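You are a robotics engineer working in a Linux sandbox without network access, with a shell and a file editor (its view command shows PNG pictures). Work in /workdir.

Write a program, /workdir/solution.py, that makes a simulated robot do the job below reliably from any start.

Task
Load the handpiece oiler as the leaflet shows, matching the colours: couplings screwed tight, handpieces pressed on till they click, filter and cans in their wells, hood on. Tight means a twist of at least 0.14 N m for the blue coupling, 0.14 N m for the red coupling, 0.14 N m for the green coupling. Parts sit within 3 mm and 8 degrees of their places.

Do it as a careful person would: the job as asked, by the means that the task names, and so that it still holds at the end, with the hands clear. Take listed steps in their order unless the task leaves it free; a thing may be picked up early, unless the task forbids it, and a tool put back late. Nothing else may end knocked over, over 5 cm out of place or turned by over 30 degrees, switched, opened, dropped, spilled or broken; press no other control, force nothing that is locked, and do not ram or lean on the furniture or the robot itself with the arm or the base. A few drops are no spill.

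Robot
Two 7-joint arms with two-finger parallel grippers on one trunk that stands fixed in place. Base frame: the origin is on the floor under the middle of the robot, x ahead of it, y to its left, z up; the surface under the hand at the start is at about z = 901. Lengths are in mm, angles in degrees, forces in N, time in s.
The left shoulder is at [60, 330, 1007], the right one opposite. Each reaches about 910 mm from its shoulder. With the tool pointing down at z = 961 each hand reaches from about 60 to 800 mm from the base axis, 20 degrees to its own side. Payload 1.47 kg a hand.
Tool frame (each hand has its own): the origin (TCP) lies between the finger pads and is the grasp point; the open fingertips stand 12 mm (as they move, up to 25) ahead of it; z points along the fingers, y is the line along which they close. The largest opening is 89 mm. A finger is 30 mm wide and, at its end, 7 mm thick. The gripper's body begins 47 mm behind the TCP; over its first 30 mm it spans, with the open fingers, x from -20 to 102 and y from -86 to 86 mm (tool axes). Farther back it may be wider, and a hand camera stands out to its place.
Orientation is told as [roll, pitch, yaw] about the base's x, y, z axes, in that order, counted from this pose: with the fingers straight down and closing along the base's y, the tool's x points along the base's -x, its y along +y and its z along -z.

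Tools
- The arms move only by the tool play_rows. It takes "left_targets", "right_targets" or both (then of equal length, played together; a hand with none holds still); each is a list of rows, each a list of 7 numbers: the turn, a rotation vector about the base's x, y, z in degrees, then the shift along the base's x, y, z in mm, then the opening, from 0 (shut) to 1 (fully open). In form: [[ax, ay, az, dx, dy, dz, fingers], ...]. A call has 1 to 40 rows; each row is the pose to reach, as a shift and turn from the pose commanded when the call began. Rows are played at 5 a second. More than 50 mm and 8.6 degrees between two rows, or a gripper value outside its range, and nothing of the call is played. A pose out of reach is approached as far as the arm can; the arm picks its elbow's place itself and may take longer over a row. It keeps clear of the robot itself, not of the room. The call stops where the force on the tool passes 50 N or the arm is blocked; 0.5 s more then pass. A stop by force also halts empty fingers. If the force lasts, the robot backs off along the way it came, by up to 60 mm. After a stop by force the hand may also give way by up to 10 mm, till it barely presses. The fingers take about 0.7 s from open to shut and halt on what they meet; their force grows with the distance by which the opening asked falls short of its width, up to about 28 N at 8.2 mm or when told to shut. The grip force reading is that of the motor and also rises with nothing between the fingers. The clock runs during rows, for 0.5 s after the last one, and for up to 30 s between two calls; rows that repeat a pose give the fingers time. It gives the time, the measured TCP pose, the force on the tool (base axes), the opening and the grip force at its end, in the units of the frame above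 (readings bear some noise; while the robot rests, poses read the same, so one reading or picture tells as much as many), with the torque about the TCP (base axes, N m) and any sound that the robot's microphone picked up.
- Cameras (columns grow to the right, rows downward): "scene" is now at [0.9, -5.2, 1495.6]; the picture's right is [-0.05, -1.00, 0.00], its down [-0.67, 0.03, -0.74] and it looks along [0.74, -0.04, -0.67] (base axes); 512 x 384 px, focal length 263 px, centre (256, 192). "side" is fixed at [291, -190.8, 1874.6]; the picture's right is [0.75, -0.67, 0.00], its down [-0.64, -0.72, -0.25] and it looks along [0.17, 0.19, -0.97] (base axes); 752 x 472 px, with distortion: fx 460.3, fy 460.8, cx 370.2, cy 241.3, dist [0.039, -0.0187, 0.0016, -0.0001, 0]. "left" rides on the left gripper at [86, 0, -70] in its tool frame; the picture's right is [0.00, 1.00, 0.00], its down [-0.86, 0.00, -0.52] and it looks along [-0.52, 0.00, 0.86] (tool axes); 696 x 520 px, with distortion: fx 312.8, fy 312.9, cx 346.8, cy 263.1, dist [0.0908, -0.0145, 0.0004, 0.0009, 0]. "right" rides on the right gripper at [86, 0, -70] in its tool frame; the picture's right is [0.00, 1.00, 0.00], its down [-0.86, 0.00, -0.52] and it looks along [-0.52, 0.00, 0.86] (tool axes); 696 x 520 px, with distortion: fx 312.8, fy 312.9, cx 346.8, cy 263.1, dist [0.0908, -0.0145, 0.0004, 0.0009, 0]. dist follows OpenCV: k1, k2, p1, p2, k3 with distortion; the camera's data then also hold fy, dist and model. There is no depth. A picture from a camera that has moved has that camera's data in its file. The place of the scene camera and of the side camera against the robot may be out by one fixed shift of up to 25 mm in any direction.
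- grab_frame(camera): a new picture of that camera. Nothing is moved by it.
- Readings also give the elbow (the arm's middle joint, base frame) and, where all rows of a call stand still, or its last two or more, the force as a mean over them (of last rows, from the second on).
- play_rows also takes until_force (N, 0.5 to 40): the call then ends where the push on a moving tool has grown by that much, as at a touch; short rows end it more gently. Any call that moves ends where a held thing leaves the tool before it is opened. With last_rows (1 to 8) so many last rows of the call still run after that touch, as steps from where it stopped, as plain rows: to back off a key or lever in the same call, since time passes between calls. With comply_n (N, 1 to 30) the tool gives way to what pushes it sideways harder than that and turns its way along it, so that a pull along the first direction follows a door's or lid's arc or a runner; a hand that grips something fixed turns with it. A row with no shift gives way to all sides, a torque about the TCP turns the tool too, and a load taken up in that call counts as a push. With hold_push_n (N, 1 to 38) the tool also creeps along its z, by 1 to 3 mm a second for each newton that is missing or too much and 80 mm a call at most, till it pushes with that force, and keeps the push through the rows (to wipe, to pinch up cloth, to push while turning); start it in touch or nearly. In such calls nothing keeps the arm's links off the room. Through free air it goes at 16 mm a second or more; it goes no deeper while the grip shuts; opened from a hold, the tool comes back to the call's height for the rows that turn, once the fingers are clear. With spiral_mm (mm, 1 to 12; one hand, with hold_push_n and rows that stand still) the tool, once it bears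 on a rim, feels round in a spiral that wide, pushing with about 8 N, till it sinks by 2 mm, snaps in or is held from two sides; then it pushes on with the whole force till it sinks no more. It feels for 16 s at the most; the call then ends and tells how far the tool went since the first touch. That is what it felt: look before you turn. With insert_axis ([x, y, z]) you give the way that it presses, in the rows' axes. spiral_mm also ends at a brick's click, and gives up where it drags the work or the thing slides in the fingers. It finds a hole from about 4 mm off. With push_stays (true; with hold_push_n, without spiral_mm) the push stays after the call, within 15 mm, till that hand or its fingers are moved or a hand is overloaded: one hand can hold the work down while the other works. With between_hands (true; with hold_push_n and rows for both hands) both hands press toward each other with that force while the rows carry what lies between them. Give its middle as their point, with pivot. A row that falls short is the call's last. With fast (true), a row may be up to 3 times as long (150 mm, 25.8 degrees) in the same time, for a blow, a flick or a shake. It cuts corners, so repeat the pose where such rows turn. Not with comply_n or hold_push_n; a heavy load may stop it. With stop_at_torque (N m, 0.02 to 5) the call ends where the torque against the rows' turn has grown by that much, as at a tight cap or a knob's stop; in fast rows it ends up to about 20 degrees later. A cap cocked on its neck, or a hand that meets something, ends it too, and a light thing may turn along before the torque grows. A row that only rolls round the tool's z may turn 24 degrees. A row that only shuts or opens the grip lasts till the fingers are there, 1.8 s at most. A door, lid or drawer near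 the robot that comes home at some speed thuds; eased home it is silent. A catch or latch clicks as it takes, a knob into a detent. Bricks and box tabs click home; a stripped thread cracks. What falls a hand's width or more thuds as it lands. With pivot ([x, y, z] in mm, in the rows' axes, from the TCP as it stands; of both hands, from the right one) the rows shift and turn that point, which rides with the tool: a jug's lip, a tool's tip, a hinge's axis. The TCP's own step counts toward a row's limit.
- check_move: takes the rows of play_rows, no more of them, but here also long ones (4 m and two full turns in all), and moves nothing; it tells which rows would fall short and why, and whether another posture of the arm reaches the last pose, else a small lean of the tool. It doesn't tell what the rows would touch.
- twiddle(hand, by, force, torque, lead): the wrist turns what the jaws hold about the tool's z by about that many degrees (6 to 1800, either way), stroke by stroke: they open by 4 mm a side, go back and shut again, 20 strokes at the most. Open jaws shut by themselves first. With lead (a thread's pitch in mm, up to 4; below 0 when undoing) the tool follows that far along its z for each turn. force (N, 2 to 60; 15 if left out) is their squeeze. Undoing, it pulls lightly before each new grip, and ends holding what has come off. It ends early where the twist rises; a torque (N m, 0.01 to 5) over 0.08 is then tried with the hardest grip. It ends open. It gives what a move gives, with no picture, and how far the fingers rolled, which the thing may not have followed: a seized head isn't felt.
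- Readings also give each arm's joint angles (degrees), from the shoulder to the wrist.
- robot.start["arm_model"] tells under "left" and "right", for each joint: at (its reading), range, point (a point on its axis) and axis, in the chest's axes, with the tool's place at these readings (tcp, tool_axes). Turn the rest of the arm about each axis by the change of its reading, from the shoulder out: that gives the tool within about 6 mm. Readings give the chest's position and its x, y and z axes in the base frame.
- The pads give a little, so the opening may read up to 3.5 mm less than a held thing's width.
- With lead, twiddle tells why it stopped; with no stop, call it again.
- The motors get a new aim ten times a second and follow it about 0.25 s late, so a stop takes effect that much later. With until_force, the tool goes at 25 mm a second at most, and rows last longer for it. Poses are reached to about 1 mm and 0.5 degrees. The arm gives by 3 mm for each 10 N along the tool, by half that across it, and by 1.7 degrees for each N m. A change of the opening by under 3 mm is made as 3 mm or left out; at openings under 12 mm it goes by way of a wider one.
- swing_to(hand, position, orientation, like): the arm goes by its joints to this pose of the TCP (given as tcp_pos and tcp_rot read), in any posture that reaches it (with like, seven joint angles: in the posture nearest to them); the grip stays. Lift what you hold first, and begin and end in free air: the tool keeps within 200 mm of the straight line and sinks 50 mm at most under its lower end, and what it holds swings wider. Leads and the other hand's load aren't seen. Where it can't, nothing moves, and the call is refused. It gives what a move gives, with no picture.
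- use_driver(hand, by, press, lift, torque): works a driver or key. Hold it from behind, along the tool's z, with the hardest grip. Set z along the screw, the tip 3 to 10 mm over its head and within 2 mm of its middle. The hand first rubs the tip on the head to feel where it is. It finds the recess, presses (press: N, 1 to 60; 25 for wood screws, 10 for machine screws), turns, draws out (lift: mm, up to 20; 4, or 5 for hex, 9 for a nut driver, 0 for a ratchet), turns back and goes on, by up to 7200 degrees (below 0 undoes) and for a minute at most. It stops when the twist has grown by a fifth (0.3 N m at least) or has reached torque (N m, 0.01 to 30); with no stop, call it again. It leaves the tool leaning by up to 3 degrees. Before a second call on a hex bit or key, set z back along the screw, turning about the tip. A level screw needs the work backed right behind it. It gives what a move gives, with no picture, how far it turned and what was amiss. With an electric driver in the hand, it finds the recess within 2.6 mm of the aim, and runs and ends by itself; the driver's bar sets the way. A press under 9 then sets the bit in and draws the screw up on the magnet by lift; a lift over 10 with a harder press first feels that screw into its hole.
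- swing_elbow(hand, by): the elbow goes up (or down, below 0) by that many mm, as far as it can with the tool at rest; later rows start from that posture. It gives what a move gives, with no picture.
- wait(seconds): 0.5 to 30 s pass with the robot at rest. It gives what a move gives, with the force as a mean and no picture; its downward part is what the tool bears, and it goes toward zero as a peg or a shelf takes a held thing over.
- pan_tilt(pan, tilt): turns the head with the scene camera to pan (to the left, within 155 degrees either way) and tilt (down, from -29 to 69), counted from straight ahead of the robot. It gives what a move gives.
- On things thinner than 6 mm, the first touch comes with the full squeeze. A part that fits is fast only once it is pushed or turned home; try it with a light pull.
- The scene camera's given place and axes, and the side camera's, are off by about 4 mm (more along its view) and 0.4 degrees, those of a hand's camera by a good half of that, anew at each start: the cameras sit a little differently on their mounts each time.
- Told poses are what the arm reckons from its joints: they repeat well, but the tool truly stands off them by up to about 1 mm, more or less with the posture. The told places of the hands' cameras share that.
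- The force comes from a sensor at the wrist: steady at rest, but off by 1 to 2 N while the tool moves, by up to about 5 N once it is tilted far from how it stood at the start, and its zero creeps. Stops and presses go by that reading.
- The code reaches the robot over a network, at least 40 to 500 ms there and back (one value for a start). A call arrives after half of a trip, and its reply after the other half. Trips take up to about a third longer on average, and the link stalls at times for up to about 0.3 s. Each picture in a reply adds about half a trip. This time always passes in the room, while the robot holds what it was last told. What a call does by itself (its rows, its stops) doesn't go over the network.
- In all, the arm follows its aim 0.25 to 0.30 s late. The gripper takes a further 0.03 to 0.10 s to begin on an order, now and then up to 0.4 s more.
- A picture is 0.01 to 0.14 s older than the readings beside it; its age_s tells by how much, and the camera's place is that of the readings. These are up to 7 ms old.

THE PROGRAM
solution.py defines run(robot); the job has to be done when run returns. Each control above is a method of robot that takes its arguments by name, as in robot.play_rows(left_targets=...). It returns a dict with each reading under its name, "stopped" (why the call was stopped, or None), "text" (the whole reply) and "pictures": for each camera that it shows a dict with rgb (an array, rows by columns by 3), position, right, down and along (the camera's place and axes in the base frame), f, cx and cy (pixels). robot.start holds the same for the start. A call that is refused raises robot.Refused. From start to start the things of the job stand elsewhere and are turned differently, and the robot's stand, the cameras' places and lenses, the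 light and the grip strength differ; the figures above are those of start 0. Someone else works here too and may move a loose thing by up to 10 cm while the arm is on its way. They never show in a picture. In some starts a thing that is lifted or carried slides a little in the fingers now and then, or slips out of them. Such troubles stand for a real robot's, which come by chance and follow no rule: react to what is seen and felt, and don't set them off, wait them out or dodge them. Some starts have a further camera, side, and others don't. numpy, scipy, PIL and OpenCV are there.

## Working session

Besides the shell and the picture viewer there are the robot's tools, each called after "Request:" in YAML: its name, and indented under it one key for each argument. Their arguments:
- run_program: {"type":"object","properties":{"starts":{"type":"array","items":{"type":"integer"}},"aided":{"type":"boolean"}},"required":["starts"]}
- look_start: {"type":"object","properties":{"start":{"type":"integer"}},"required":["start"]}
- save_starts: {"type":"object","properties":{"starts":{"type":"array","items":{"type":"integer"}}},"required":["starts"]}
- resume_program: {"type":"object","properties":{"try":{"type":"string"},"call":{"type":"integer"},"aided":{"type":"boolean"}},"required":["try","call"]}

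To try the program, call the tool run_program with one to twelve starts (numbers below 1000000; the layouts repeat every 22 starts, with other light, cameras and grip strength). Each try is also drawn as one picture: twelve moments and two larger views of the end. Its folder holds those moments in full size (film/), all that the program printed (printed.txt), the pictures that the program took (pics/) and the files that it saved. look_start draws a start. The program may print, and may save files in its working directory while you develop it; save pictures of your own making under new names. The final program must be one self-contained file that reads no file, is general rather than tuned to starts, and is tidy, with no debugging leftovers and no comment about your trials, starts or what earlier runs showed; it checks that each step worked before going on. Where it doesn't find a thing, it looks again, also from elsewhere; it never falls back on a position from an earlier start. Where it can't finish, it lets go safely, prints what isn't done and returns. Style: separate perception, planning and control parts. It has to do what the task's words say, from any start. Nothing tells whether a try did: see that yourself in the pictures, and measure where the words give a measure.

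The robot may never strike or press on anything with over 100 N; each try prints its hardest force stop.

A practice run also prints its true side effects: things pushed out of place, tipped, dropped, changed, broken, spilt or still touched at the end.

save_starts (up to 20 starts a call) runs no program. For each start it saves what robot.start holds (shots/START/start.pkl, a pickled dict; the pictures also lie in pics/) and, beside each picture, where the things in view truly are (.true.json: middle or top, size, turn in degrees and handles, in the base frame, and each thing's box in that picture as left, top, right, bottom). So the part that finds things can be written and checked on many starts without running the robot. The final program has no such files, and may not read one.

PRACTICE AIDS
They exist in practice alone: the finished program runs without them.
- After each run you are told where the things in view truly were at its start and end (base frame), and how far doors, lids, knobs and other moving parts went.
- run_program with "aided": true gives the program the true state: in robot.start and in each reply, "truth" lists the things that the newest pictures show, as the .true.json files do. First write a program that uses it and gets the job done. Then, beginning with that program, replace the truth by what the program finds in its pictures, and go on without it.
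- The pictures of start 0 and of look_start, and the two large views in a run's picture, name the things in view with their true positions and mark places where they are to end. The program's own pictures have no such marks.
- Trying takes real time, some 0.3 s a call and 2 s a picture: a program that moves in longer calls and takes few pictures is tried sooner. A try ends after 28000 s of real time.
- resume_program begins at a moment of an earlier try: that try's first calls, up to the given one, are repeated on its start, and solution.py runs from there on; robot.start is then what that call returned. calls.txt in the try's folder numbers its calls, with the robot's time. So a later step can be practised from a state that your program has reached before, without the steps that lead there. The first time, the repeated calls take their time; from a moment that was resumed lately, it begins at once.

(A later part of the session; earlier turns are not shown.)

```bash
cd /workdir && cat src/r_control.py src/s_job.py
```

```text
# ======================================================================================
# Control
# ======================================================================================

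class Trouble(Exception):
    """A step didn't work out."""


class Refusal(Trouble):
    """The robot refused a call and didn't move."""


class NoWay(Trouble):
    """No free way to a pose was found, and nothing was moved."""


class Link:
    """The robot's controls and the latest readings that they gave."""

    def __init__(self, robot):
        self.robot, self.readings = robot, robot.start

    def call(self, control, **arguments):
        try:
            self.readings = getattr(self.robot, control)(**arguments)
        except self.robot.Refused as refusal:
            raise Refusal(f"{control} was refused: {refusal}") from refusal
        return self.readings

    def picture(self, camera):
        return self.robot.grab_frame(camera=camera)["pictures"][camera]


class Hand:
    """One arm with its gripper, its camera and what it holds."""

    def __init__(self, link, side):
        start = link.readings
        self.link, self.side = link, side
        self.outward = 1 if side == "left" else -1
        self.arm = Arm(start["arm_model"][side], Pose(start["chest position"], np.transpose(start["chest axes"])))
        self.home = Pose([300, 520 * self.outward, 1200], tool_down(35 * self.outward, 10))
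        self.aim, self.opening = self.pose, self.gap  # what was last commanded
        self.mount, self.told_mount = NOMINAL_MOUNT, None
        self.load = self.load_in_tool = None
        self.load_width = 0.0

    def read(self, name):
        return np.array(self.link.readings[f"{self.side}_{name}"], float)

    @property
    def pose(self):
        return Pose(self.read("tcp_pos"), tool_axes(self.read("tcp_rot")))

    @property
    def joints(self):
        return self.read("joint angles")

    @property
    def gap(self):
        return float(self.read("finger_gap"))

    def as_thing(self):
        return arm_as_thing(self.arm, self.joints, self.pose, self.gap)

    def clouds(self):
        return hand_clouds(round(self.gap)) + (part_clouds(self.load, self.load_in_tool) if self.load else [])

    def _call(self, control, **arguments):
        reply = self.link.call(control, **arguments)
        self.aim = self.pose
        if self.load:
            part = self.load
            part.pose = self.pose @ self.load_in_tool
            if self.gap < 3:
                self.load, part.pose, part.lost = None, None, True
                raise Trouble(f"the {part.name} slipped out of the fingers")
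        return reply

    def _play(self, poses, **options):
        rows = [[*turn_of(pose.R @ self.aim.R.T), *(pose.p - self.aim.p), min(self.opening / WIDEST_GAP, 1)]
                for pose in poses]
        return self._call("play_rows", **{f"{self.side}_targets": np.array(rows).tolist()}, **options)

    def move(self, goal, step=15.0, **options):
        """Goes straight to a pose by so many mm a row; False if the move was stopped on the way."""
        start = self.aim
        way = goal.p - start.p
        count = int(np.clip(np.ceil(max(norm(way) / step, start.angle_to(goal) / 4)), 1, 40))
        stopped = self._play([start.towards(goal, (k + 1) / count) for k in range(count)], **options)["stopped"]
        reached = start.towards(goal, np.clip((self.pose.p - start.p) @ way / (way @ way + 1e-9), 0, 1)) if stopped else goal
        if norm(reached.p - self.pose.p) < 4:
            self.aim = reached
        return not stopped and self.aim is goal

    def swing(self, goal, joints, splits=2):
        """Goes to a pose by the joints; where the robot refuses that, in halves, and at last by rows along that way."""
        start = self.joints
        try:
            reply = self._call("swing_to", hand=self.side, position=goal.p.tolist(),
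                               orientation=tool_angles(goal.R).tolist(), like=np.asarray(joints).tolist())
        except Refusal:
            if splits:
                self.swing(self.arm.pose((start + joints) / 2), (start + joints) / 2, splits - 1)
                return self.swing(goal, joints, splits - 1)
            way = np.linspace(start, joints, min(int(np.abs(joints - start).sum() / 3) + 3, 40))
            reply = self._play([self.arm.pose(q) for q in way[1:-1]] + [goal])
        if reply["stopped"] or norm(self.pose.p - goal.p) > 5:
            raise Trouble(f"the {self.side} arm fell short of its goal ({reply['stopped']})")
        self.aim = goal

    def set_opening(self, opening):
        if abs(opening - self.opening) > 1:
            aim, self.opening = self.aim, opening
            self._play([aim, aim])
            self.aim = aim

    def grip(self, part, width):
        self.set_opening(0)
        if not -6 < self.gap - width < 4:
            raise Trouble(f"the fingers shut to {self.gap:.0f} mm, not to the {width:.0f} mm of the {part.name}")
        self.load, self.load_in_tool = part, self.pose.inv() @ part.pose
        self.load_in_tool.p[1] -= self.pose.local(part.pose.at(part.height / 2 * UP))[1]

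    def let_go(self, opening):
        self.load = None
        self.set_opening(opening)

    def push(self, force):
        """Pushes along the fingers; True if something clicked."""
        return bool(self._play([self.aim] * 10, hold_push_n=force).get("heard"))

    def feel_for_hole(self, radius, force):
        """Presses the load down and rubs it round in a spiral until it sinks."""
        self._play([self.aim] * 2, hold_push_n=force, spiral_mm=radius, insert_axis=[0, 0, -1])

    def roll(self, degrees):
        """Turns about the fingers' own direction."""
        poses = [self.aim.turned(a * self.aim.z) for a in np.linspace(0, degrees, int(abs(degrees) / 20) + 2)[1:]]
        if not self._play(poses)["stopped"]:
            self.aim = poses[-1]

    def screw(self, by, torque):
        """Turns what lies between the fingers clockwise, stroke by stroke; True if the torque was reached."""
        reply = self._call("twiddle", hand=self.side, by=by, force=20, torque=torque, lead=1.5)
        self.opening = self.gap
        why = reply["stopped"] or ""
        if why and "torque asked" not in why:
            raise Trouble(f"the screwing stopped: {why}")
        return bool(why)

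    def look(self):
        """A picture from the hand's camera, taken at rest."""
        self.link.call("wait", seconds=0.5)
        view = View(self.link.picture(self.side))
        self.told_mount = self.told_mount or self.pose.inv() @ view.told
        view.ride_on(view.told @ self.told_mount.inv(), self.mount, self.gap)
        return view

    def calibrate(self, views):
        """Finds the camera's true mount from views with open fingers, and corrects them by it."""
        mount, misfit = find_mount(views)
        self.mount = mount if misfit < 0.6 else self.told_mount
        for view in views:
            view.ride_on(view.told @ self.told_mount.inv(), self.mount, self.gap)


TIGHT_TORQUE = 0.2  # N m; 0.14 is asked for, the rest allows for the sensor's error
TOUCH_FORCE, BUMP_FORCE = 4.0, 8.0
SURVEY_POSES = ((400, 330, 45), (400, 70, 45), (540, 70, 35), (540, 330, 35))  # ahead, outward, lean


class Job:
    """The whole job, step by step."""

    def __init__(self, robot):
        link = Link(robot)
        self.hands = {side: Hand(link, side) for side in ("left", "right")}
        self.room = self.planner = None

    # ---- Getting about

    def other(self, hand):
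        return next(h for h in self.hands.values() if h is not hand)

    def way_to(self, hand, joints):
        if not self.room:
            return [joints]
        things = self.room.things(hand.load) + [self.other(hand).as_thing()]
        keep_up = hand.load_in_tool.z if hand.load and hand.load.kind == "hood" else None
        return route(hand.arm, hand.joints, joints, hand.clouds(), things, keep_up)

    def go(self, hand, pose, joints=None, opening=None):
        """Takes a hand to a pose, round whatever stands in the way."""
        joints = hand.arm.solve(pose.p, pose.R)[0][0] if joints is None else joints
        opening = hand.opening if opening is None else opening
        hand.set_opening(min(opening, hand.opening))
        if norm(pose.p - hand.aim.p) > 2 or pose.angle_to(hand.aim) > 2:
            way = self.way_to(hand, joints)
            if way is None:
                raise NoWay(f"the {hand.side} hand has no free way")
            for stopover in way[:-1]:
                hand.swing(hand.arm.pose(stopover), stopover)
            hand.swing(pose, joints)
        hand.set_opening(opening)

    def park(self, hand):
        self.go(hand, hand.home)

    def working_hand(self, side):
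        """This hand, with the other one out of its way."""
        self.park(self.other(self.hands[side]))
        return self.hands[side]

    def nearest_hand(self, point):
        return self.working_hand("left" if point[1] > 0 else "right")

    @contextmanager
    def hovering(self, hold):
        """Brings a hand before a hold, and afterwards back there unless it has taken a part."""
        hand = self.working_hand(hold.side)
        self.go(hand, hold.back, hold.back_joints, hold.opening)
        try:
            yield hand
        finally:
            if not hand.load:
                hand.set_opening(hold.opening)
                hand.move(Pose(hand.aim.p + hold.back.p - hold.pose.p, hand.aim.R)
                          if hand.aim.p[2] < hold.pose.p[2] + 8 else Pose(hold.back.p, hand.aim.R))

    # ---- Looking

    def overview(self):
        """Views of the whole workplace from above."""
        views = []
        for side in self.hands:
            hand, own = self.working_hand(side), []
            for ahead, outward, lean in SURVEY_POSES:
                self.go(hand, Pose([ahead, outward * hand.outward, 1170], tool_down(0, lean)), opening=WIDEST_GAP)
                own.append(hand.look())
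            if not self.room:
                hand.calibrate(own)
            views += own
        return views

    def explore(self):
        for hand in self.hands.values():
            self.park(hand)
        views = self.overview()
        oiler = find_oiler(views, SURFACE_Z)
        if not oiler:
            raise Trouble("the oiler isn't in sight")
        self.room = Room(views, *oiler)
        self.planner = Planner(self.room, {side: hand.arm for side, hand in self.hands.items()})
        self.room.find_all(views)
        self.room.add_pegs()

    def look_at(self, hand, point, slopes, subject=None, count=2):
        """Close views of a point from different sides."""
        views = []
        for _ in range(count):
            things = self.room.things() + [self.other(hand).as_thing()]
            eyes = [view.camera.p for view in views]
            for pose, joints in viewpoints(hand.arm, hand.joints, hand.mount, point, slopes, eyes, things, subject):
                with suppress(NoWay):
                    self.go(hand, pose, joints, WIDEST_GAP)
                    views.append(hand.look())
                    break
        return views

    def search(self, part):
        """Looks all over the workplace for a lost part."""
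        self.room.find_all(self.overview())
        for point in self.room.hiding_places():
            if part.lost:
                self.room.update(part, self.look_at(self.nearest_hand(point), point, (15, 45)))
        if part.lost:
            self.room.mistaken.clear()
            raise Trouble(f"the {part.name} is nowhere in sight")

    def locate(self, part):
        """Measures a resting part's pose from close by."""
        if part.lost:
            self.search(part)
        seated = self.room.at_seat(part)
        views = self.look_at(self.nearest_hand(part.centre), part.centre, (42, 65) if seated else (20, 52), part)
        for view in views if seated else ():
            anchor(view, self.room.oiler, self.room.things(self.room.oiler))
        if [gone for gone in self.room.recheck(views) if gone is not part]:
            self.room.find_all(self.overview())
        self.room.update(part, views)
        if part.lost:
            self.room.mistaken.append((part, part.centre))
            raise Trouble(f"the {part.name} isn't where it was")
        return views

    def locate_load(self, hand):
        """Measures how a hand holds its part, with its own camera and the other hand's."""
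        part = hand.load
        views = self.look_at(self.other(hand), part.pose.at(8 * UP), (40, 70), part) + [hand.look()]
        arm = [hand.as_thing()]
        for view in views if self.room.oiler.distance(part.pose.p) < 60 else ():
            anchor(view, self.room.oiler, self.room.things(self.room.oiler) + arm * (view is not views[-1]))
        tool = views[-1].camera @ hand.mount.inv()
        things = self.room.things(part)
        sights = sights_of(views[:-1], things + arm, part.colour) + sights_of(views[-1:], things, part.colour)
        part.pose = part.pose.shifted(-tool.local(part.pose.at(part.height / 2 * UP))[1] * tool.y)
        pose, sureness = find_held(sights, part, tool)
        if sureness < SURE:
            raise Trouble(f"the {part.name} can't be made out between the fingers")
        part.pose, hand.load_in_tool = pose, hand.pose.inv() @ pose

    # ---- Moving parts

    def take(self, part, hold, views):
        with self.hovering(hold) as hand:
            if self.room.recheck([hand.look()]):
                raise Trouble(f"something has moved near the {part.name}")
            if not hand.move(hold.pose, 5, until_force=BUMP_FORCE):
                raise Trouble(f"the fingers met something on their way to the {part.name}")
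            hand.grip(part, hold.width)
        if not hand.move(hand.aim.shifted(hold.lifted.p - hold.pose.p), 6):
            raise Trouble(f"the {part.name} doesn't come free")
        return hand

    def line_up(self, hand, goal):
        """Brings the held part to a pose in free air, by what the cameras see."""
        part = hand.load
        for _ in range(4):
            self.locate_load(hand)
            R = goal.R if part.kind in ("handpiece", "hood") else turn_onto(part.pose.z, goal.z) @ part.pose.R
            tilt = part.pose.angle_to(Pose(R=R))
            tool = Pose(goal.p, R) @ hand.load_in_tool.inv()
            if tilt > 5 and not self.planner.can_set_down(hand.side, part, tool, goal):
                raise Trouble(f"the {part.name} has slid too far in the fingers")
            small = norm(goal.p - part.pose.p) < 8 and tilt < 5
            if not hand.move(tool, 4, until_force=BUMP_FORCE):
                raise Trouble(f"the {part.name} met something")
            if small:
                return
        raise Trouble(f"the {part.name} doesn't keep still in the fingers")

    def set_down(self, hand, hold, goal, entry):
        """Lowers the held part to a pose, through a guide of this depth, and lets go of it."""
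        part = hand.load
        self.go(hand, hold.lifted, hold.lifted_joints)
        hover = entry + 12

        def short_of_goal():
            return part.pose.p[2] - goal.p[2] > 2.5

        try:
            hand.move(hold.pose.shifted(hover * UP), 5, until_force=TOUCH_FORCE)
            for attempt in range(3):
                if goal.z[2] > 0.9:
                    self.line_up(hand, goal.shifted(hover * UP))
                above = hand.aim
                hand.move(above.shifted(-(hover + 3) * UP), 1.2, until_force=TOUCH_FORCE)
                if entry and short_of_goal() and attempt:
                    hand.feel_for_hole(3, 8)
                if not (entry and short_of_goal()):
                    break
                hand.move(above, 5)
            else:
                raise Trouble(f"the {part.name} doesn't go into its place")
            hand.let_go(hold.opening)
        finally:
            self.park(self.other(hand))
            hand.move(hand.aim.shifted((hold.lifted if hand.load else hold.back).p - hold.pose.p))

    def advance(self, part):
        """Moves a part to its seat, or does what has to come before that."""
        views = self.locate(part)
        if self.room.at_seat(part):
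            return
        move = self.planner.next_move(part)
        if move and move.part is not part:
            views = self.locate(move.part)
            move = self.planner.move_away([move.part], part.centre)
        if not move:
            raise Trouble(f"there is no way to get hold of the {part.name}")
        goal = move.leave.pose @ move.take.pose.inv() @ move.part.pose
        hand = self.take(move.part, move.take, views)
        self.set_down(hand, move.leave, goal, part.entry - part.rest if move.to_seat else 0)

    # ---- Fastening

    def screw_tight(self, coupling):
        hold, stroke = self.planner.screwing_hold(coupling)
        if not hold:
            raise Trouble(f"there is no room to turn the {coupling.name}")
        with self.hovering(hold) as hand:
            for _ in range(2400 // stroke):
                if not hand.move(hold.pose, 5, until_force=BUMP_FORCE):
                    raise Trouble(f"the fingers met something at the {coupling.name}")
                if hand.screw(stroke, TIGHT_TORQUE):
                    return
                hand.roll(turn_of(hold.pose.R @ hand.aim.R.T) @ hand.aim.z)
        raise Trouble(f"the {coupling.name} doesn't get tight")

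    def press_home(self, handpiece):
        hold = self.planner.pressing_hold(handpiece)
        if not hold:
            raise Trouble(f"there is no room to press on the {handpiece.name}")
        with self.hovering(hold) as hand:
            if hand.move(hold.pose.shifted(6 * unit(hold.pose.p - hold.back.p)), 2, until_force=TOUCH_FORCE):
                raise Trouble(f"the fingers missed the {handpiece.name}")
            if not any(hand.push(force) for force in (14, 22, 28, 33, 38)):
                raise Trouble(f"the {handpiece.name} didn't click")

    def load(self, part):
        for _ in range(10):
            try:
                if not self.room.at_seat(part):
                    self.advance(part)
                if self.room.at_seat(part):
                    if part.kind == "coupling":
                        self.screw_tight(part)
                    elif part.kind == "handpiece":
                        self.press_home(part)
                    self.locate(part)
                    part.done = self.room.is_home(part)
                    if part.done:
                        return
                    raise Trouble(f"the {part.name} doesn't sit right")
            except Trouble as trouble:
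                print(f"Trouble: {trouble}.")
                self.recover()
        raise Trouble(f"the {part.name} can't be loaded")

    def recover(self):
        """Frees the hands of what they hold."""
        for hand in self.hands.values():
            if hand.load:
                part = hand.load
                hold = self.planner.put_aside(hand.side, part, hand.pose)
                if hold:
                    self.go(hand, hold.lifted, hold.lifted_joints)
                hand.move(hand.aim.shifted((self.room.table.pose.p[2] - hand.aim.p[2]) * UP), 2, until_force=TOUCH_FORCE)
                hand.let_go(min(hand.gap + 20, WIDEST_GAP))
                hand.move(hand.aim.shifted((part.height + 20) * unit(UP - hand.aim.z)))

    def do(self):
        self.explore()
        for part in self.room.parts:
            self.load(part)
        for hand in self.hands.values():
            self.park(hand)


def run(robot):
    job = Job(robot)
    try:
        job.do()
    except Trouble as trouble:
        print(f"Giving up: {trouble}.")
```

```bash
cd /workdir && cat src/c_view.py src/d_calib.py src/f_room.py
```

```text
# ======================================================================================
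# Perception
# ======================================================================================

# Hue, its spread, and the least and greatest saturation.
HUES = {"red": (0, 14, 0.40, 2), "yellow": (45, 12, 0.45, 2), "green": (140, 20, 0.34, 2),
        "teal": (187, 14, 0.21, 0.62), "blue": (220, 11, 0.42, 2), "purple": (275, 18, 0.28, 2),
        "cream": (33, 22, 0.065, 0.3), "cloth": (192, 16, 0.36, 2)}


def ramp(value, low, high):
    return np.clip((value - low) / (high - low), 0, 1)


class View:
    """One picture with its camera."""

    def __init__(self, picture):
        self.told = self.camera = Pose(picture["position"], axes_along(picture["along"], picture["right"]))
        self.focal = np.array([picture["f"], picture.get("fy", picture["f"])])
        self.centre = np.array([picture["cx"], picture["cy"]])
        self.lens = np.array(picture.get("dist", np.zeros(5)), float)
        self.rgb = self._balanced(cv2.GaussianBlur(np.asarray(picture["rgb"], np.float32), (0, 0), 0.6))
        self.hsv = cv2.cvtColor(cv2.GaussianBlur(self.rgb, (0, 0), 0.6), cv2.COLOR_RGB2HSV)
        self.grey = self.rgb.mean(2)
        self.size = np.array(self.rgb.shape[1::-1])
        self.open = np.ones(self.rgb.shape[:2], np.float32)
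        self._shares = {}

    @staticmethod
    def _balanced(rgb):
        """Takes out the colour cast, judged by the bright, greyish parts of the picture."""
        sample = rgb[::6, ::6].reshape(-1, 3) + 1
        light = sample.mean(1)
        tint = sample / light[:, None]
        plain = (np.ptp(tint, axis=1) < 0.4) & (sample.max(1) < 250) & (light >= np.median(light))
        return rgb / np.median(tint[plain], 0).astype(np.float32) if plain.sum() > 200 else rgb

    def pixels(self, rays):
        """Pixels of points given in the camera's own frame."""
        x, y = np.moveaxis(np.clip(rays[..., :2] / np.maximum(rays[..., 2:], 1e-3), -1.9, 1.9), -1, 0)
        k1, k2, p1, p2, k3 = self.lens
        r2 = np.minimum(x * x + y * y, 3.6)
        gain = 1 + r2 * (k1 + r2 * (k2 + r2 * k3))
        bent = np.stack([x * gain + 2 * p1 * x * y + p2 * (r2 + 2 * x * x),
                         y * gain + p1 * (r2 + 2 * y * y) + 2 * p2 * x * y], -1)
        return bent * self.focal + self.centre

    def project(self, points):
        return self.pixels(self.camera.local(points))

    def rays(self, pixels):
        K = np.array([[self.focal[0], 0, self.centre[0]], [0, self.focal[1], self.centre[1]], [0, 0, 1]])
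        flat = cv2.undistortPoints(np.asarray(pixels, float).reshape(-1, 1, 2), K, self.lens)[:, 0]
        return unit(np.column_stack([flat, np.ones(len(flat))]) @ self.camera.R.T)

    def on_level(self, pixels, z):
        rays = self.rays(pixels)
        return self.camera.p + rays * ((z - self.camera.p[2]) / np.minimum(rays[:, 2:], -1e-3))

    def share(self, colour):
        """How surely each pixel has this colour, from 0 to 1."""
        if colour not in self._shares:
            hue, spread, least, most = HUES[colour]
            h, s, v = cv2.split(self.hsv)
            self._shares[colour] = (ramp(np.abs(wrap(h - hue)), spread + 6, spread - 2) * ramp(s * v, 3, 8)
                                    * ramp(s, 0.78 * least, 1.22 * least) * ramp(s, most, 0.8 * most)).astype(np.float32)
        return self._shares[colour]

    def ride_on(self, tool, mount, gap):
        """Makes this a hand camera's view: sets its true place and blanks out the hand."""
        self.camera = tool @ mount
        self.open[:] = 1
        for box in finger_boxes(gap) + [Box("white", (-22, -86, -62), (22, 86, -47))]:
            self.paint(self.open, tool.at(box.corners()), 0, 3)

    def paint(self, image, corners, value, grown=0):
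        """Fills the outline of a convex solid."""
        seen = self.camera.local(corners)
        if (seen[:, 2] > 5).all():
            hull = cv2.convexHull(np.round(self.pixels(seen)).astype(np.int32))
            cv2.fillConvexPoly(image, hull, float(value))
            if grown:
                cv2.polylines(image, [hull], True, float(value), 2 * grown)

    def past(self, things, colour):
        """For each pixel, how far one sees past these things; 0 where they show the same colour."""
        depth = np.full(self.open.shape, 1e4, np.float32)
        solids = [(norm(t.pose.at(s.middle) - self.camera.p), t.pose.at(s.corners(16)), s.colour)
                  for t in things for s in t.solids if s.colour != "clear"]
        for distance, corners, _ in sorted(solids, key=lambda s: -s[0]):
            self.paint(depth, corners, distance, 1)
        for _, corners, own in solids:
            if own == colour:
                self.paint(depth, corners, 0, 2)
        return depth * self.open


def sample(image, pixels, outside=0.0):
    """Values of a picture at pixels of any array shape."""
    pixels = np.asarray(pixels, np.float32)
    flat = pixels.reshape(-1, 2)
    grid = np.resize(flat, (len(flat) // 1024 + 1, 1024, 2))
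    values = cv2.remap(image, grid, None, cv2.INTER_LINEAR, borderValue=(outside,) * 3)
    return values.reshape(-1, *image.shape[2:])[:len(flat)].reshape(pixels.shape[:-1] + image.shape[2:])


def outline(view, pose, corners, spacing=3.0):
    """Points (in the thing's frame) along the outline of a convex solid, and the outline's normals in the picture."""
    seen = view.camera.local(pose.at(corners))
    flat = (seen[:, :2] / np.maximum(seen[:, 2:], 20) * view.focal).astype(np.float32)
    order = cv2.convexHull(flat, returnPoints=False)[:, 0]
    loop = np.append(order, order[0])
    sides = np.diff(flat[loop], axis=0)
    run = np.append(0, np.cumsum(np.linalg.norm(sides, axis=1)))
    count = int(np.clip(run[-1] / spacing, 12, 90))
    at = (np.arange(count) + 0.5) / count * run[-1]
    points = np.column_stack([np.interp(at, run, c) for c in corners[loop].T])
    along = unit(sides[np.clip(np.searchsorted(run, at) - 1, 0, len(sides) - 1)])
    return points, np.column_stack([along[:, 1], -along[:, 0]])


def peak_of(steps, strength, merit):
    """Per row: where the strength peaks, to a fraction of a step, at the peak of most merit; and that merit."""
    peaks = (strength >= np.roll(strength, 1, 1)) & (strength >= np.roll(strength, -1, 1))
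    peaks[:, :2] = peaks[:, -2:] = False
    best = np.clip((merit * peaks).argmax(1), 2, len(steps) - 3)
    rows = np.arange(len(best))
    before, here, after = (strength[rows, best + k] for k in (-2, 0, 2))
    shift = np.clip((after - before) / np.maximum(2 * here - before - after, 1e-6), -1.5, 1.5)
    return steps[best] + shift * (steps[1] - steps[0]), (merit * peaks)[rows, best]


def edge_strength(view, lines):
    """How fast the colour changes along lines of pixels."""
    return np.linalg.norm(ndimage.gaussian_filter1d(sample(view.rgb, lines), 1.0, axis=-2, order=1), axis=-1)


def find_edges(view, pixels, normals, colour, reach):
    """Along each normal: how far off the border of the colour (any edge, for greys) lies, and whether there is one."""
    steps = np.arange(-reach - 2, reach + 2.01, 0.5)
    lines = pixels[:, None] + steps[:, None] * normals[:, None]
    strength = edge_strength(view, lines)
    merit = np.sqrt(strength) * np.exp(-0.5 * (steps / reach) ** 2)
    if colour in HUES:
        share = sample(view.share(colour), lines)
        merit *= np.pad(np.maximum(share[:, :-8] - share[:, 8:], 0), ((0, 0), (4, 4))) ** 2
    offset, merit = peak_of(steps, strength, merit)
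    return offset, (merit > (0.25 if colour in HUES else 1.2)) & ((lines > 1) & (lines < view.size - 2)).all((1, 2))


NOMINAL_MOUNT = Pose([85.7, 0, -70.2], axes_along([-0.5167, 0, 0.8562], Y))
FINGER_EDGES = (((14.55, 47.3, 10.89), (14.55, 50.8, 10.89), 5), ((14.55, 51.81, 9), (14.55, 51.81, -4), 12),
                ((14.55, 52.72, -9), (14.55, 52.72, -26), 12), ((10, 44.01, 10.61), (-10, 44.01, 10.61), 14),
                ((-14.34, 44.01, 7), (-14.34, 44.01, -22), 16), ((14.52, 44.01, 6), (14.52, 44.01, -22), 8),
                ((-10, 44.01, -26.35), (10, 44.01, -26.35), 8))


def find_mount(views):
    """Where a hand's camera truly sits in the tool frame, from the edges of the open fingers in its pictures.

    Gives the mount and the median misfit in pixels.
    """
    points = np.vstack([np.linspace(a, b, n) * [1, side, 1] for side in (-1, 1) for a, b, n in FINGER_EDGES])
    along = np.vstack([np.tile(unit(np.subtract(b, a)), (n, 1)) for _ in (-1, 1) for a, b, n in FINGER_EDGES])

    def mount(change):
        return NOMINAL_MOUNT.turned(change[3:]).shifted(change[:3])

    def project(p, change=np.zeros(6)):
        return views[0].pixels(mount(change).local(p))

    pixels = project(points)
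    normals = unit(project(points + along) - pixels)[:, ::-1] * [1, -1]
    steps = np.arange(-30, 30.1, 0.5)
    lines = pixels[:, None] + steps[:, None] * normals[:, None]
    strength = np.mean([np.sqrt(edge_strength(view, lines)) for view in views], 0)
    shifts = np.array(list(itertools.product(np.arange(-7.2, 7.3, 0.45), repeat=3)))
    shifts = shifts[np.linalg.norm(shifts, axis=1) < 8.5]
    merits = []
    for some in np.array_split(shifts, 20):
        offsets = ((project(points - some[:, None]) - pixels) * normals).sum(-1)
        index = np.clip(np.round((offsets - steps[0]) * 2).astype(int), 0, len(steps) - 1)
        merits.append(strength[np.arange(len(points)), index].mean(1))
    change = np.append(shifts[np.concatenate(merits).argmax()], np.zeros(3))
    for _ in range(2):
        near = ((project(points, change) - pixels) * normals).sum(1)
        found, _ = peak_of(steps, strength, strength * np.exp(-0.5 * ((steps - near[:, None]) / 1.5) ** 2))
        fit = least_squares(lambda c: np.append(((project(points, c) - pixels) * normals).sum(1) - found, c[3:] * 6),
                            change, loss="soft_l1", f_scale=0.3)
        change = fit.x
    return mount(change), float(np.median(np.abs(fit.fun)))


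def seen_values(view, image, points):
    """A picture's values at points of the room; NaN where it doesn't show them."""
    pixels = view.project(points)
    return np.where(sample(view.open, pixels) > 0.99, sample(image, pixels), np.nan)


def middle_of(values):
    """Along the first axis: the median of the values that are not NaN, or 0."""
    return np.ma.filled(np.ma.median(np.ma.masked_invalid(values), 0), 0.0)


def find_board(views, oiler):
    """The blue-grey board under the oiler, from where its tint ends on each side."""
    reds = [np.log(view.rgb[..., 0] + 5) - 0.9 * np.log(view.grey + 5) for view in views]

    def edge(outward, nearest, farthest, half_length):
        reach = np.arange(nearest, farthest, 0.5)
        grid = reach[:, None] * outward + np.linspace(-1, 1, 80)[:, None, None] * half_length * np.cross(UP, outward)
        rises = []
        for view, red in zip(views, reds):
            from_outside = oiler.local(view.camera.p) @ outward > reach
            points = oiler.at(grid - np.outer(from_outside, BOARD_THICKNESS * UP))
            rises.append(ndimage.gaussian_filter1d(seen_values(view, red, points), 2, order=1))
        return reach[middle_of(np.vstack(rises)).argmax()] + 1.5

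    low = (-edge(-X, 105, 160, 220), -edge(-Y, 250, 330, 100), -BOARD_THICKNESS)
    high = (edge(X, 105, 140, 220), edge(Y, 250, 330, 100), 0)
    return Thing("board", [Box("clear", low, high)], oiler, margin=0)


def find_surroundings(views, board):
    """Rough hulls of what stands round the board: the printed leaflet behind it and the heaps of teal cloth."""
    top = board.solids[0]
    x, y = np.mgrid[-400:300:6, -700:700:6]
    grid = np.dstack([x, y, np.full(x.shape, top.low[2])])

    def on_table(image_of):
        return middle_of([seen_values(view, image_of(view), board.pose.at(grid)) for view in views])

    def print_lines(view):
        return cv2.dilate(cv2.morphologyEx(np.log(view.grey + 5), cv2.MORPH_BLACKHAT, np.ones((5, 5))), np.ones((11, 11)))

    def patches(mask, least):
        labels, count = ndimage.label(ndimage.binary_opening(ndimage.binary_closing(mask, iterations=2), iterations=2))
        return [cells for cells in (grid[labels == k + 1] for k in range(count)) if len(cells) >= least]

    things = []
    for cells in patches((on_table(lambda view: view.share("cloth")) > 0.5) & (top.distance(grid) > 8), 300):
        low, high = cells.min(0), cells.max(0)
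        inset = np.minimum(45, (high - low) / 3)
        hulls = [Box("clear", low, high + 45 * UP), Box("clear", low + inset, high - inset + 120 * UP)]
        things.append(Thing("cloth", hulls, board.pose, margin=-5))
    for cells in patches((on_table(print_lines) > 0.09) & (x > top.high[0] + 12) & (np.abs(y) < top.high[1] + 20), 100):
        cells = cells[cells[:, 0] < np.percentile(cells[:, 0], 2) + 50]
        ys = np.unique(cells[:, 1])
        slope, front, _, _ = theilslopes([cells[cells[:, 1] == y, 0].min() for y in ys], ys)
        foot = Pose([front - 8, 0, top.low[2]], turn(-azimuth([1, slope]) * UP) @ turn(LEAFLET_LEAN * Y))
        things.append(Thing("leaflet", [Box("clear", (0, ys[0] - 4, 0), (250, ys[-1] + 4, 295))], board.pose @ foot))
    return things


class Room:
    """What is known of the workplace."""

    def __init__(self, views, oiler_pose, scale):
        self.scale = scale
        self.oiler = Thing("oiler", [s.scaled(scale) for s in OILER_MARKS + OILER_BODY], oiler_pose, margin=0)
        self.board = find_board(views, oiler_pose)
        self.table = Thing("table", [Box("clear", (150, -2000, -500), (2000, 2000, 0))],
                           Pose((oiler_pose.p[2] - BOARD_THICKNESS) * UP), margin=0)
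        trunk = Thing("trunk", [Box("clear", (-150, -130, 0), (100, 130, 1650))], Pose())
        self.fixed = [self.table, self.board, self.oiler, trunk] + find_surroundings(views, self.board)
        self.parts = make_parts(scale)
        self.mistaken = []  # parts with places where they seemed to be, but a closer look didn't show them

    def things(self, *without):
        return [t for t in self.fixed + self.parts if t.pose is not None and t not in without]

    def seat_of(self, part):
        return self.oiler.pose @ part.seat

    def at_seat(self, part):
        """Whether the part stands in or on what guides it to its seat."""
        if part.lost:
            return False
        off = part.pose.p - self.seat_of(part).p
        return norm(level(off)) < 3 and abs(off[2]) < part.rest + 3 and angle_between(part.pose.z, UP) < 8

    def may_rest_at(self, part, points):
        ruled_out = ([t.distance(points) < -8 for t in self.fixed if t.name in ("oiler", "leaflet")]
                     + [np.linalg.norm(points - place, axis=1) < 25 for which, place in self.mistaken if which is part])
        return ~np.any(ruled_out, 0) & (points[:, 0] > 120) & (np.linalg.norm(points[:, :2], axis=1) < 1100)

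    def is_home(self, part):
        if not self.at_seat(part):
            return False
        seat = self.seat_of(part)
        spin = {"handpiece": 360, "hood": 180}.get(part.kind)
        twist = abs(wrap(azimuth(part.pose.x) - azimuth(seat.x), spin)) if spin else 0
        return part.pose.p[2] - seat.p[2] < 1.5 and twist < 7

    def hiding_places(self):
        return self.oiler.pose.at([[x, y, 0] for x in (-130, 130) for y in (0, -220, 220, -440, 440)])

    def add_pegs(self):
        """The pegs on which the handpieces stand stay behind when those are taken."""
        peg = [Round("clear", -4, 0, 12).scaled(self.scale), Round("clear", 0, 18, 5).scaled(self.scale)]
        self.fixed += [Thing("peg", peg, Pose(part.pose.p), margin=0) for part in self.parts
                       if part.kind == "handpiece" and part.pose is not None and part.pose.z[2] > 0.9]

    def find_all(self, views):
        """Looks for all loose parts; a second time for those that others, unknown till then, may have hidden."""
        loose = sorted((part for part in self.parts if not self.at_seat(part)), key=lambda part: -part.height)
        for part in loose:
            self.update(part, views)
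        for part in loose:
            if part.lost:
                self.update(part, views)

    def update(self, part, views):
        pose = self.find(part, views)
        part.pose, part.lost = pose or part.pose, pose is None

    def find(self, part, views):
        """Looks for a resting part in these views; gives its pose, or None if it doesn't surely show."""
        sights = sights_of(views, self.things(part), part.colour)
        if self.at_seat(part):
            pose, sureness = find_seated(sights, part, Pose(self.seat_of(part).p, turn_onto(part.pose.z, UP) @ part.pose.R))
            if sureness > SURE:
                return pose
        floor = self.table.pose.p[2]
        for levels in ([floor + 4], [floor + 25, floor + 48, floor + 68]):
            pose, sureness = find_part(sights, part, levels, partial(self.may_rest_at, part))
            if sureness > SURE:
                pose = self._settled(sights, part, pose)
                return spin_handpiece(sights, part, pose) if part.kind == "handpiece" else pose
        return None

    def recheck(self, views):
        """Marks as lost the loose parts that these views show to have left their places, and gives them."""
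        gone = [part for part in self.parts if not part.lost and not self.at_seat(part)
                and shows(sights_of(views, self.things(part), part.colour), part) is False]
        for part in gone:
            part.lost = True
        return gone

    def _settled(self, sights, part, pose):
        """Sets a fitted pose flat on the table or the board, if it nearly is so."""
        flat = min((UP, -UP, unit(level(pose.z))), key=lambda axis: angle_between(axis, pose.z))
        if angle_between(flat, pose.z) < 7:
            pose = pose.turned(turn_of(turn_onto(pose.z, flat)), pose.at(part.key.middle))
        drop = min((lowest_point(part, pose) - t.pose.p[2] for t in (self.table, self.board)), key=abs)
        if abs(drop) < 2.5:
            pose = refine_part(sights, part, pose.shifted(-drop * UP), (4, 3), settled=True)[0]
        return pose


SURE, SURFACE_Z = 0.38, 901.0
```

```bash
cd /workdir && cat src/e_find.py
```

```text
def visible_outline(sight, pose, solid, opaque=(), scale=1.0):
    """The part of a solid's outline that a view shows: points in the thing's frame, their pixels and normals."""
    view, depth = sight
    points, normals = outline(view, pose, scale * solid.corners())
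    pixels = view.project(pose.at(points))
    seen = sample(depth, pixels) > np.linalg.norm(pose.at(points) - view.camera.p, axis=1)
    seen &= ~hidden(points, pose.local(view.camera.p), [s for s in opaque if s is not solid],
                    0.6 if solid.colour in HUES else -0.3)
    return points[seen] / scale, pixels[seen], normals[seen]


def fit_outlines(sights, solids, place, spreads, reaches, opaque=()):
    """Moves a model until the outlines of its solids lie on the edges in all views.

    sights are pairs of a view and its depth map, place(change) gives pose and scale, and spreads tell how large
    each change may be expected. Gives pose, scale and the share of the visible outline that fits.
    """
    spreads = np.array(spreads, float)
    change, fitting = np.zeros(len(spreads)), 0.0
    for reach in reaches:
        pose, scale = place(change)
        matches, visible = [], 0
        for sight, solid in itertools.product(sights, solids):
            points, pixels, normals = visible_outline(sight, pose, solid, opaque, scale)
            if len(points):
                offsets, found = find_edges(sight[0], pixels, normals, solid.colour, reach)
                visible += len(points)
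                matches.append((sight[0], points[found], normals[found], (pixels + offsets[:, None] * normals)[found]))
        if not matches:
            break

        def misfit(c):
            at, size = place(c)
            return np.concatenate([((v.project(at.at(size * p)) - edge) * n).sum(1) for v, p, n, edge in matches])

        def cost(c):
            off = misfit(c) / (0.2 * reach)
            return np.append(0.5 * np.sign(off) * np.sqrt(np.log1p(off ** 2)), c / spreads)

        change = least_squares(cost, change, x_scale=spreads, max_nfev=12).x
        fitting = (np.abs(misfit(change)) < 1.3).sum() / max(visible, 12)
    return *place(change), float(fitting)


def hidden(points, eye, solids, depth=0.0):
    """Which points lie behind one of the solids as seen from the eye, all in one frame."""
    if not solids:
        return np.zeros(points.shape[:-1], bool)
    along = np.array([2, 5, 9, 14, 20, 28, 38, 50, 65, 80, 95.0])
    way = points[..., None, :] + along[:, None] * unit(eye - points)[..., None, :]
    return np.any([(s.distance(way) < -depth).any(-1) for s in solids], 0)


def agreement(sights, solids, places, axes, opaque=()):
    """For many poses: how well the solids are filled with their colours, and free of them just outside (0 to 1)."""
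    round_about = np.linspace(0, 2 * np.pi, 10, endpoint=False)
    scores = []
    for solid in solids:
        others = [s for s in opaque if s is not solid]
        corners = solid.corners(12) - solid.middle
        middles = places + axes @ solid.middle
        total, weight = np.zeros(len(places)), np.zeros(len(places))
        for view, depth in sights:
            pixels = view.project(middles)
            if not ((pixels > -30) & (pixels < view.size + 30)).all(1).any():
                continue
            eye = np.einsum("nij,ni->nj", axes, view.camera.p - places)
            sight = unit(eye - solid.middle)
            across = unit(np.cross(sight, UP + 1e-3 * X))
            outward = (np.cos(round_about)[:, None] * across[:, None]
                       + np.sin(round_about)[:, None] * np.cross(sight, across)[:, None])
            rim = corners[(outward @ corners.T).argmax(2)]
            rim, outward = (np.concatenate([a, (a + np.roll(a, 1, 1)) / 2], 1) for a in (rim, outward))
            distance = np.linalg.norm(middles - view.camera.p, axis=1)
            margin = 1.5 + 1.8 * distance / view.focal[0]
            points = solid.middle + np.concatenate([0.75 * rim, rim + margin[:, None, None] * outward], 1)
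            pixels = view.project(places[:, None] + points @ axes.transpose(0, 2, 1))
            seen = sample(depth, pixels) > distance[:, None]
            seen[:, :20] &= ~hidden(points[:, :20], eye[:, None], others)
            share = sample(view.share(solid.colour), pixels) * seen
            inside, outside = (share[:, k].sum(1) / np.maximum(seen[:, k].sum(1), 1) for k in (np.s_[:20], np.s_[20:]))
            total += seen[:, :20].mean(1) * (inside - outside)
            weight += seen[:, :20].mean(1)
        scores.append(total / (weight + 0.12))
    return np.mean(scores, 0)


def blobs(view, colour, depth):
    """Middles and areas of the patches of a colour."""
    mask = ((view.share(colour) > 0.5) & (depth > 0)).astype(np.uint8)
    _, _, stats, middles = cv2.connectedComponentsWithStats(cv2.morphologyEx(mask, cv2.MORPH_OPEN, np.ones((2, 2))))
    keep = np.flatnonzero(stats[1:, cv2.CC_STAT_AREA] >= 8) + 1
    keep = keep[np.argsort(-stats[keep, cv2.CC_STAT_AREA])][:25]
    return middles[keep] - 0.5, stats[keep, cv2.CC_STAT_AREA]


def stacked(poses):
    return np.array([p.p for p in poses]), np.array([p.R for p in poses])


def sights_of(views, things, colour=None):
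    return [(view, view.past(things, colour)) for view in views]


def find_oiler(views, surface_z, things=()):
    """The oiler's pose and scale, from its row of blue, red and green discs and its wells; or None."""
    sights = sights_of(views, things)
    poses = []
    for view, depth in sights:
        spots = {mark: blobs(view, mark.colour, depth)[0][:5] for mark in OILER_MARKS if mark.colour != "teal"}
        for first, second in itertools.combinations([mark for mark in spots if len(spots[mark])], 2):
            apart = first.middle - second.middle
            for a, b in itertools.product(*(view.on_level(spots[mark], surface_z + BOARD_THICKNESS + mark.middle[2])
                                            for mark in (first, second))):
                if abs(norm(a - b) / norm(apart) - 1) < 0.2:
                    R = turn((azimuth(a - b) - azimuth(apart)) * UP)
                    poses.append(Pose((a + b - R @ (first.middle + second.middle)) / 2, R))
    for index in np.argsort(-agreement(sights, OILER_MARKS, *stacked(poses)))[:3] if poses else ():
        pose, scale, fitting = fit_outlines(sights, OILER_MARKS,
                                            lambda c: (poses[index].turned(c[3] * UP).shifted(c[:3]), 1 + c[4]),
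                                            (10, 10, 10, 5, 0.1), (12, 8, 4, 3))
        if fitting > 0.4:
            return pose, scale
    return None


def anchor(view, oiler, things):
    """Corrects a view's camera so that the oiler appears where it is known to be; False if it doesn't show there."""
    marks = coloured(oiler)
    seen, _, fitting = fit_outlines(sights_of([view], things), marks,
                                    lambda c: (oiler.pose.turned(c[3:], view.camera.p).shifted(c[:3]), 1.0),
                                    (1, 1, 1, 0.3, 0.3, 0.3), (7, 4, 3), marks)
    if fitting > 0.3:
        view.camera = oiler.pose @ seen.inv() @ view.camera
    return fitting > 0.3


def coloured(thing):
    return [s for s in thing.solids if s.colour in HUES]


def opaque(thing):
    return [s for s in thing.solids if s.colour != "clear"]


def lowest_point(part, pose):
    return min(pose.at(s.corners(24))[:, 2].min() for s in part.solids)


def resting_axes(part):
    """The ways in which a part can stand or lie, each with the height of its key solid over the surface."""
    lying = [axes_along(heading(a), UP) for a in range(0, 360, 20)]
    standing = [turn(a * UP) for a in range(-90, 90, 15)] if part.kind == "hood" else [np.eye(3)]
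    if part.kind == "filter":
        standing.append(turn(180 * X))
    return [(R, (R @ part.key.middle)[2] - lowest_point(part, Pose(R=R))) for R in standing + lying]


def top_evidence(sights, part, pose):
    """How much the pictures speak for a can's label or a coupling's ringed spigot being where this pose has them."""
    total = 0.0
    for view, depth in sights:
        eye = pose.local(view.camera.p)
        if part.kind == "can":
            heights = np.linspace(0.66, 0.76, 4) * part.key.high
            band = np.array([[part.key.radius * heading(azimuth(eye) + a) + z * UP for z in heights]
                             for a in range(-60, 61, 15)])
        else:
            spigot = part.solids[1]
            band = np.array([[spigot.radius * heading(azimuth(eye) + a) + z * UP
                              for z in np.linspace(spigot.low + 2, spigot.high - 1, 20)] for a in (-50, -25, 0, 25, 50)])
        pixels = view.project(pose.at(band))
        seen = sample(depth, pixels) > norm(eye)
        colour = sample(view.share(part.colour), pixels)
        if part.kind == "can":
            total += ((1 - colour) * seen).mean()
        else:
            light = np.log(sample(view.grey, pixels) + 20)
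            plain = seen & (colour < 0.3)
            ripple = np.abs(light[:, 2:-2] - (light[:, :-4] + light[:, 4:]) / 2)
            total += (np.minimum(ripple, 0.25) * plain[:, :-4] * plain[:, 4:]).mean()
    return total


def outline_contrast(sight, part, pose, solids):
    """How plainly edges run along these solids' outlines: their sum for each of some small shifts of the picture."""
    outlines = [visible_outline(sight, pose, solid, opaque(part))[1:] for solid in solids]
    pixels, normals = (np.vstack(column) for column in zip(*outlines))
    shifts = np.mgrid[-1.6:1.7:0.4, -1.6:1.7:0.4].reshape(2, -1).T
    if not len(pixels):
        return np.zeros(len(shifts))
    at = pixels + shifts[:, None]
    across, along = (np.linalg.norm(sample(sight[0].rgb, at + step) - sample(sight[0].rgb, at - step), axis=-1)
                     for step in (0.7 * normals, 0.7 * normals[:, ::-1] * [1, -1]))
    return np.sqrt(np.maximum(across - along, 0)).sum(1)


def aim_handpiece(sights, part, pose):
    """A handpiece's ring hardly tells whether it stands or which way it lies; its barrel's outline does."""
    ring = pose.at(part.key.middle)
    near = sorted(sights, key=lambda sight: norm(sight[0].camera.p - ring))[:4]
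    poses = [Pose(ring - R @ part.key.middle, R)
             for R in [np.eye(3)] + [axes_along(heading(a), UP) for a in range(0, 360, 4)]]
    return max(poses, key=lambda p: sum(outline_contrast(s, part, p, part.solids[2:4]).max() for s in near)
               * (1.0 if abs(p.z[2]) < 0.8 else 1.6))


def spin_handpiece(sights, part, pose, within=180):
    """The pose turned about the handpiece's axis so that its neck and head lie on their outlines."""
    barrels = [outline_contrast(sight, part, pose, part.solids[2:5]) for sight in sights]

    def contrast(spin):
        spun = pose.turned(spin * pose.z)
        return sum((barrel + outline_contrast(sight, part, spun, part.solids[5:])).max()
                   for sight, barrel in zip(sights, barrels))

    rough = max(np.arange(-within, within, 6), key=contrast)
    return pose.turned(max(rough + np.arange(-6, 7), key=contrast) * pose.z)


def refine_part(sights, part, pose, reaches=(6, 4, 3), settled=False):
    """Fits a resting part's pose to its outline; a settled one keeps its height and tilt. Also tells how sure it is."""
    centre = pose.at(part.key.middle)
    lying = abs(pose.z[2]) < 0.8
    tip_axis = unit(np.cross(pose.z, UP)) if lying else np.zeros(3)

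    def place(c):
        return pose.turned(c[4] * tip_axis, centre).turned(c[3] * UP, centre).shifted(c[:3]), 1.0

    may_turn = 20 if (lying and part.kind != "handpiece") or part.kind == "hood" else 1e-3
    spreads = (5, 5, 1e-2, may_turn, 1e-3) if settled else (5, 5, 4, may_turn, 8)
    fitted, _, fitting = fit_outlines(sights, coloured(part), place, spreads, reaches, opaque(part))
    return fitted, (fitting + colour_match(sights, part, [fitted])[0]) / 2


def colour_match(sights, part, poses):
    return agreement(sights, coloured(part), *stacked(poses), opaque(part))


def find_part(sights, part, levels, allowed):
    """The pose of a resting part and how sure it is (0 to 1); the pose is None if it isn't seen.

    levels are the heights of the surfaces on which it may rest, and allowed(points) tells where it may be.
    """
    ways = resting_axes(part)
    size = norm(np.ptp(part.key.corners(), axis=0))
    spots = {}
    for view, depth in sights:
        middles, areas = blobs(view, part.colour, depth)
        for height, z in itertools.product({round(h) for _, h in ways} if len(areas) else (), levels):
            points = view.on_level(middles, z + height)
            filled = areas * (view.camera.local(points)[:, 2] / view.focal[0] / size) ** 2
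            for point in points[(filled > 0.015) & (filled < 1.0) & allowed(points)]:
                spots.setdefault((height, *np.round(point / 6)), point)
    tries = [Pose(point - R @ part.key.middle, R) for (height, *_), point in spots.items()
             for R, h in ways if round(h) == height]
    if not tries:
        return None, 0.0
    best = []
    for index in np.argsort(-colour_match(sights, part, tries))[:80]:
        pose = tries[index]
        if len(best) < 5 and all(norm(pose.at(part.key.middle) - b.at(part.key.middle)) > size / 2
                                 or abs(pose.z @ b.z) < 0.85 for b in best):
            best.append(pose)
    pose, sureness = max((refine_part(sights, part, pose, (size / 5, 5, 3)) for pose in best), key=lambda fit: fit[1])
    if abs(pose.z[2]) < 0.8 and part.kind in ("coupling", "can"):
        turned_over = pose.turned(180 * pose.x, pose.at(part.key.middle))
        pose = max(pose, turned_over, key=lambda p: top_evidence(sights, part, p))
    elif abs(pose.z[2]) < 0.8 and part.kind == "handpiece":
        pose = aim_handpiece(sights, part, pose)
    return pose, sureness


def shows(sights, part):
    """Whether a part's colour shows where its pose has it; None if too little of that place is in sight."""
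    points = part.key.middle + 0.6 * (part.key.corners(8) - part.key.middle)
    shares = []
    for view, depth in sights:
        pixels = view.project(part.pose.at(points))
        seen = sample(depth, pixels) > norm(part.centre - view.camera.p)
        seen &= ~hidden(points, part.pose.local(view.camera.p), opaque(part)[1:])
        if seen.mean() > 0.45:
            shares.append(sample(view.share(part.colour), pixels[seen]).mean())
    return bool(max(shares) > 0.25) if shares else None


def find_seated(sights, part, seat):
    """The pose of a part that sits in or over its seat, and how sure it is."""
    tries = [seat.shifted(rise * UP) for rise in np.arange(0, part.entry + 2, 2)]
    rough = tries[colour_match(sights, part, tries).argmax()]
    spreads = (1, 1, 3, 0.5, 0.5, 1 if part.kind == "hood" else 1e-3)
    pose, _, fitting = fit_outlines(sights, coloured(part), lambda c: (rough.turned(c[3:]).shifted(c[:3]), 1.0),
                                    spreads, (5, 4, 3), opaque(part))
    pose.p[2] = max(pose.p[2], seat.p[2])
    if part.kind == "handpiece":
        pose = spin_handpiece(sights, part, pose)
    return pose, (fitting + colour_match(sights, part, [pose])[0]) / 2


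def find_held(sights, part, tool):
    """The pose of a part between the fingers, where it may have slid and swung, and how sure it is."""
    pivot = part.pose.at(part.pose.local(tool.at([0, 0, fingertip(part.width) - 10]))[2] * UP)

    def slid(pose, c):
        return pose.turned(c[3] * tool.y + c[4] * np.cross(tool.y, pose.z), pivot).shifted(tool.R @ c[:3])

    down, out = tool.R.T @ -part.pose.z, tool.R.T @ np.cross(tool.y, part.pose.z)
    slides = np.array([[*(a * down + b * out), swing, 0] for a in range(-9, 19, 3) for b in range(-9, 10, 3)
                       for swing in range(-30, 31, 6)])
    tries = [slid(part.pose, c) for c in slides]
    unlikely = np.linalg.norm(slides * [1, 1, 1, 0.5, 0], axis=1) / 200
    rough = tries[(colour_match(sights, part, tries) - unlikely).argmax()]
    spreads = (3, 0.7, 3, 3, 0.3)
    pose, _, fitting = fit_outlines(sights, coloured(part), lambda c: (slid(rough, c), 1.0), spreads, (8, 4, 3), opaque(part))
    if part.kind == "handpiece":
        rough = pose
        pose = fit_outlines(sights, part.solids[:5], lambda c: (slid(rough, c), 1.0), spreads, (4, 3), opaque(part))[0]
        pose = spin_handpiece(sights, part, pose, 30)
    return pose, (fitting + colour_match(sights, part, [pose])[0]) / 2
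```

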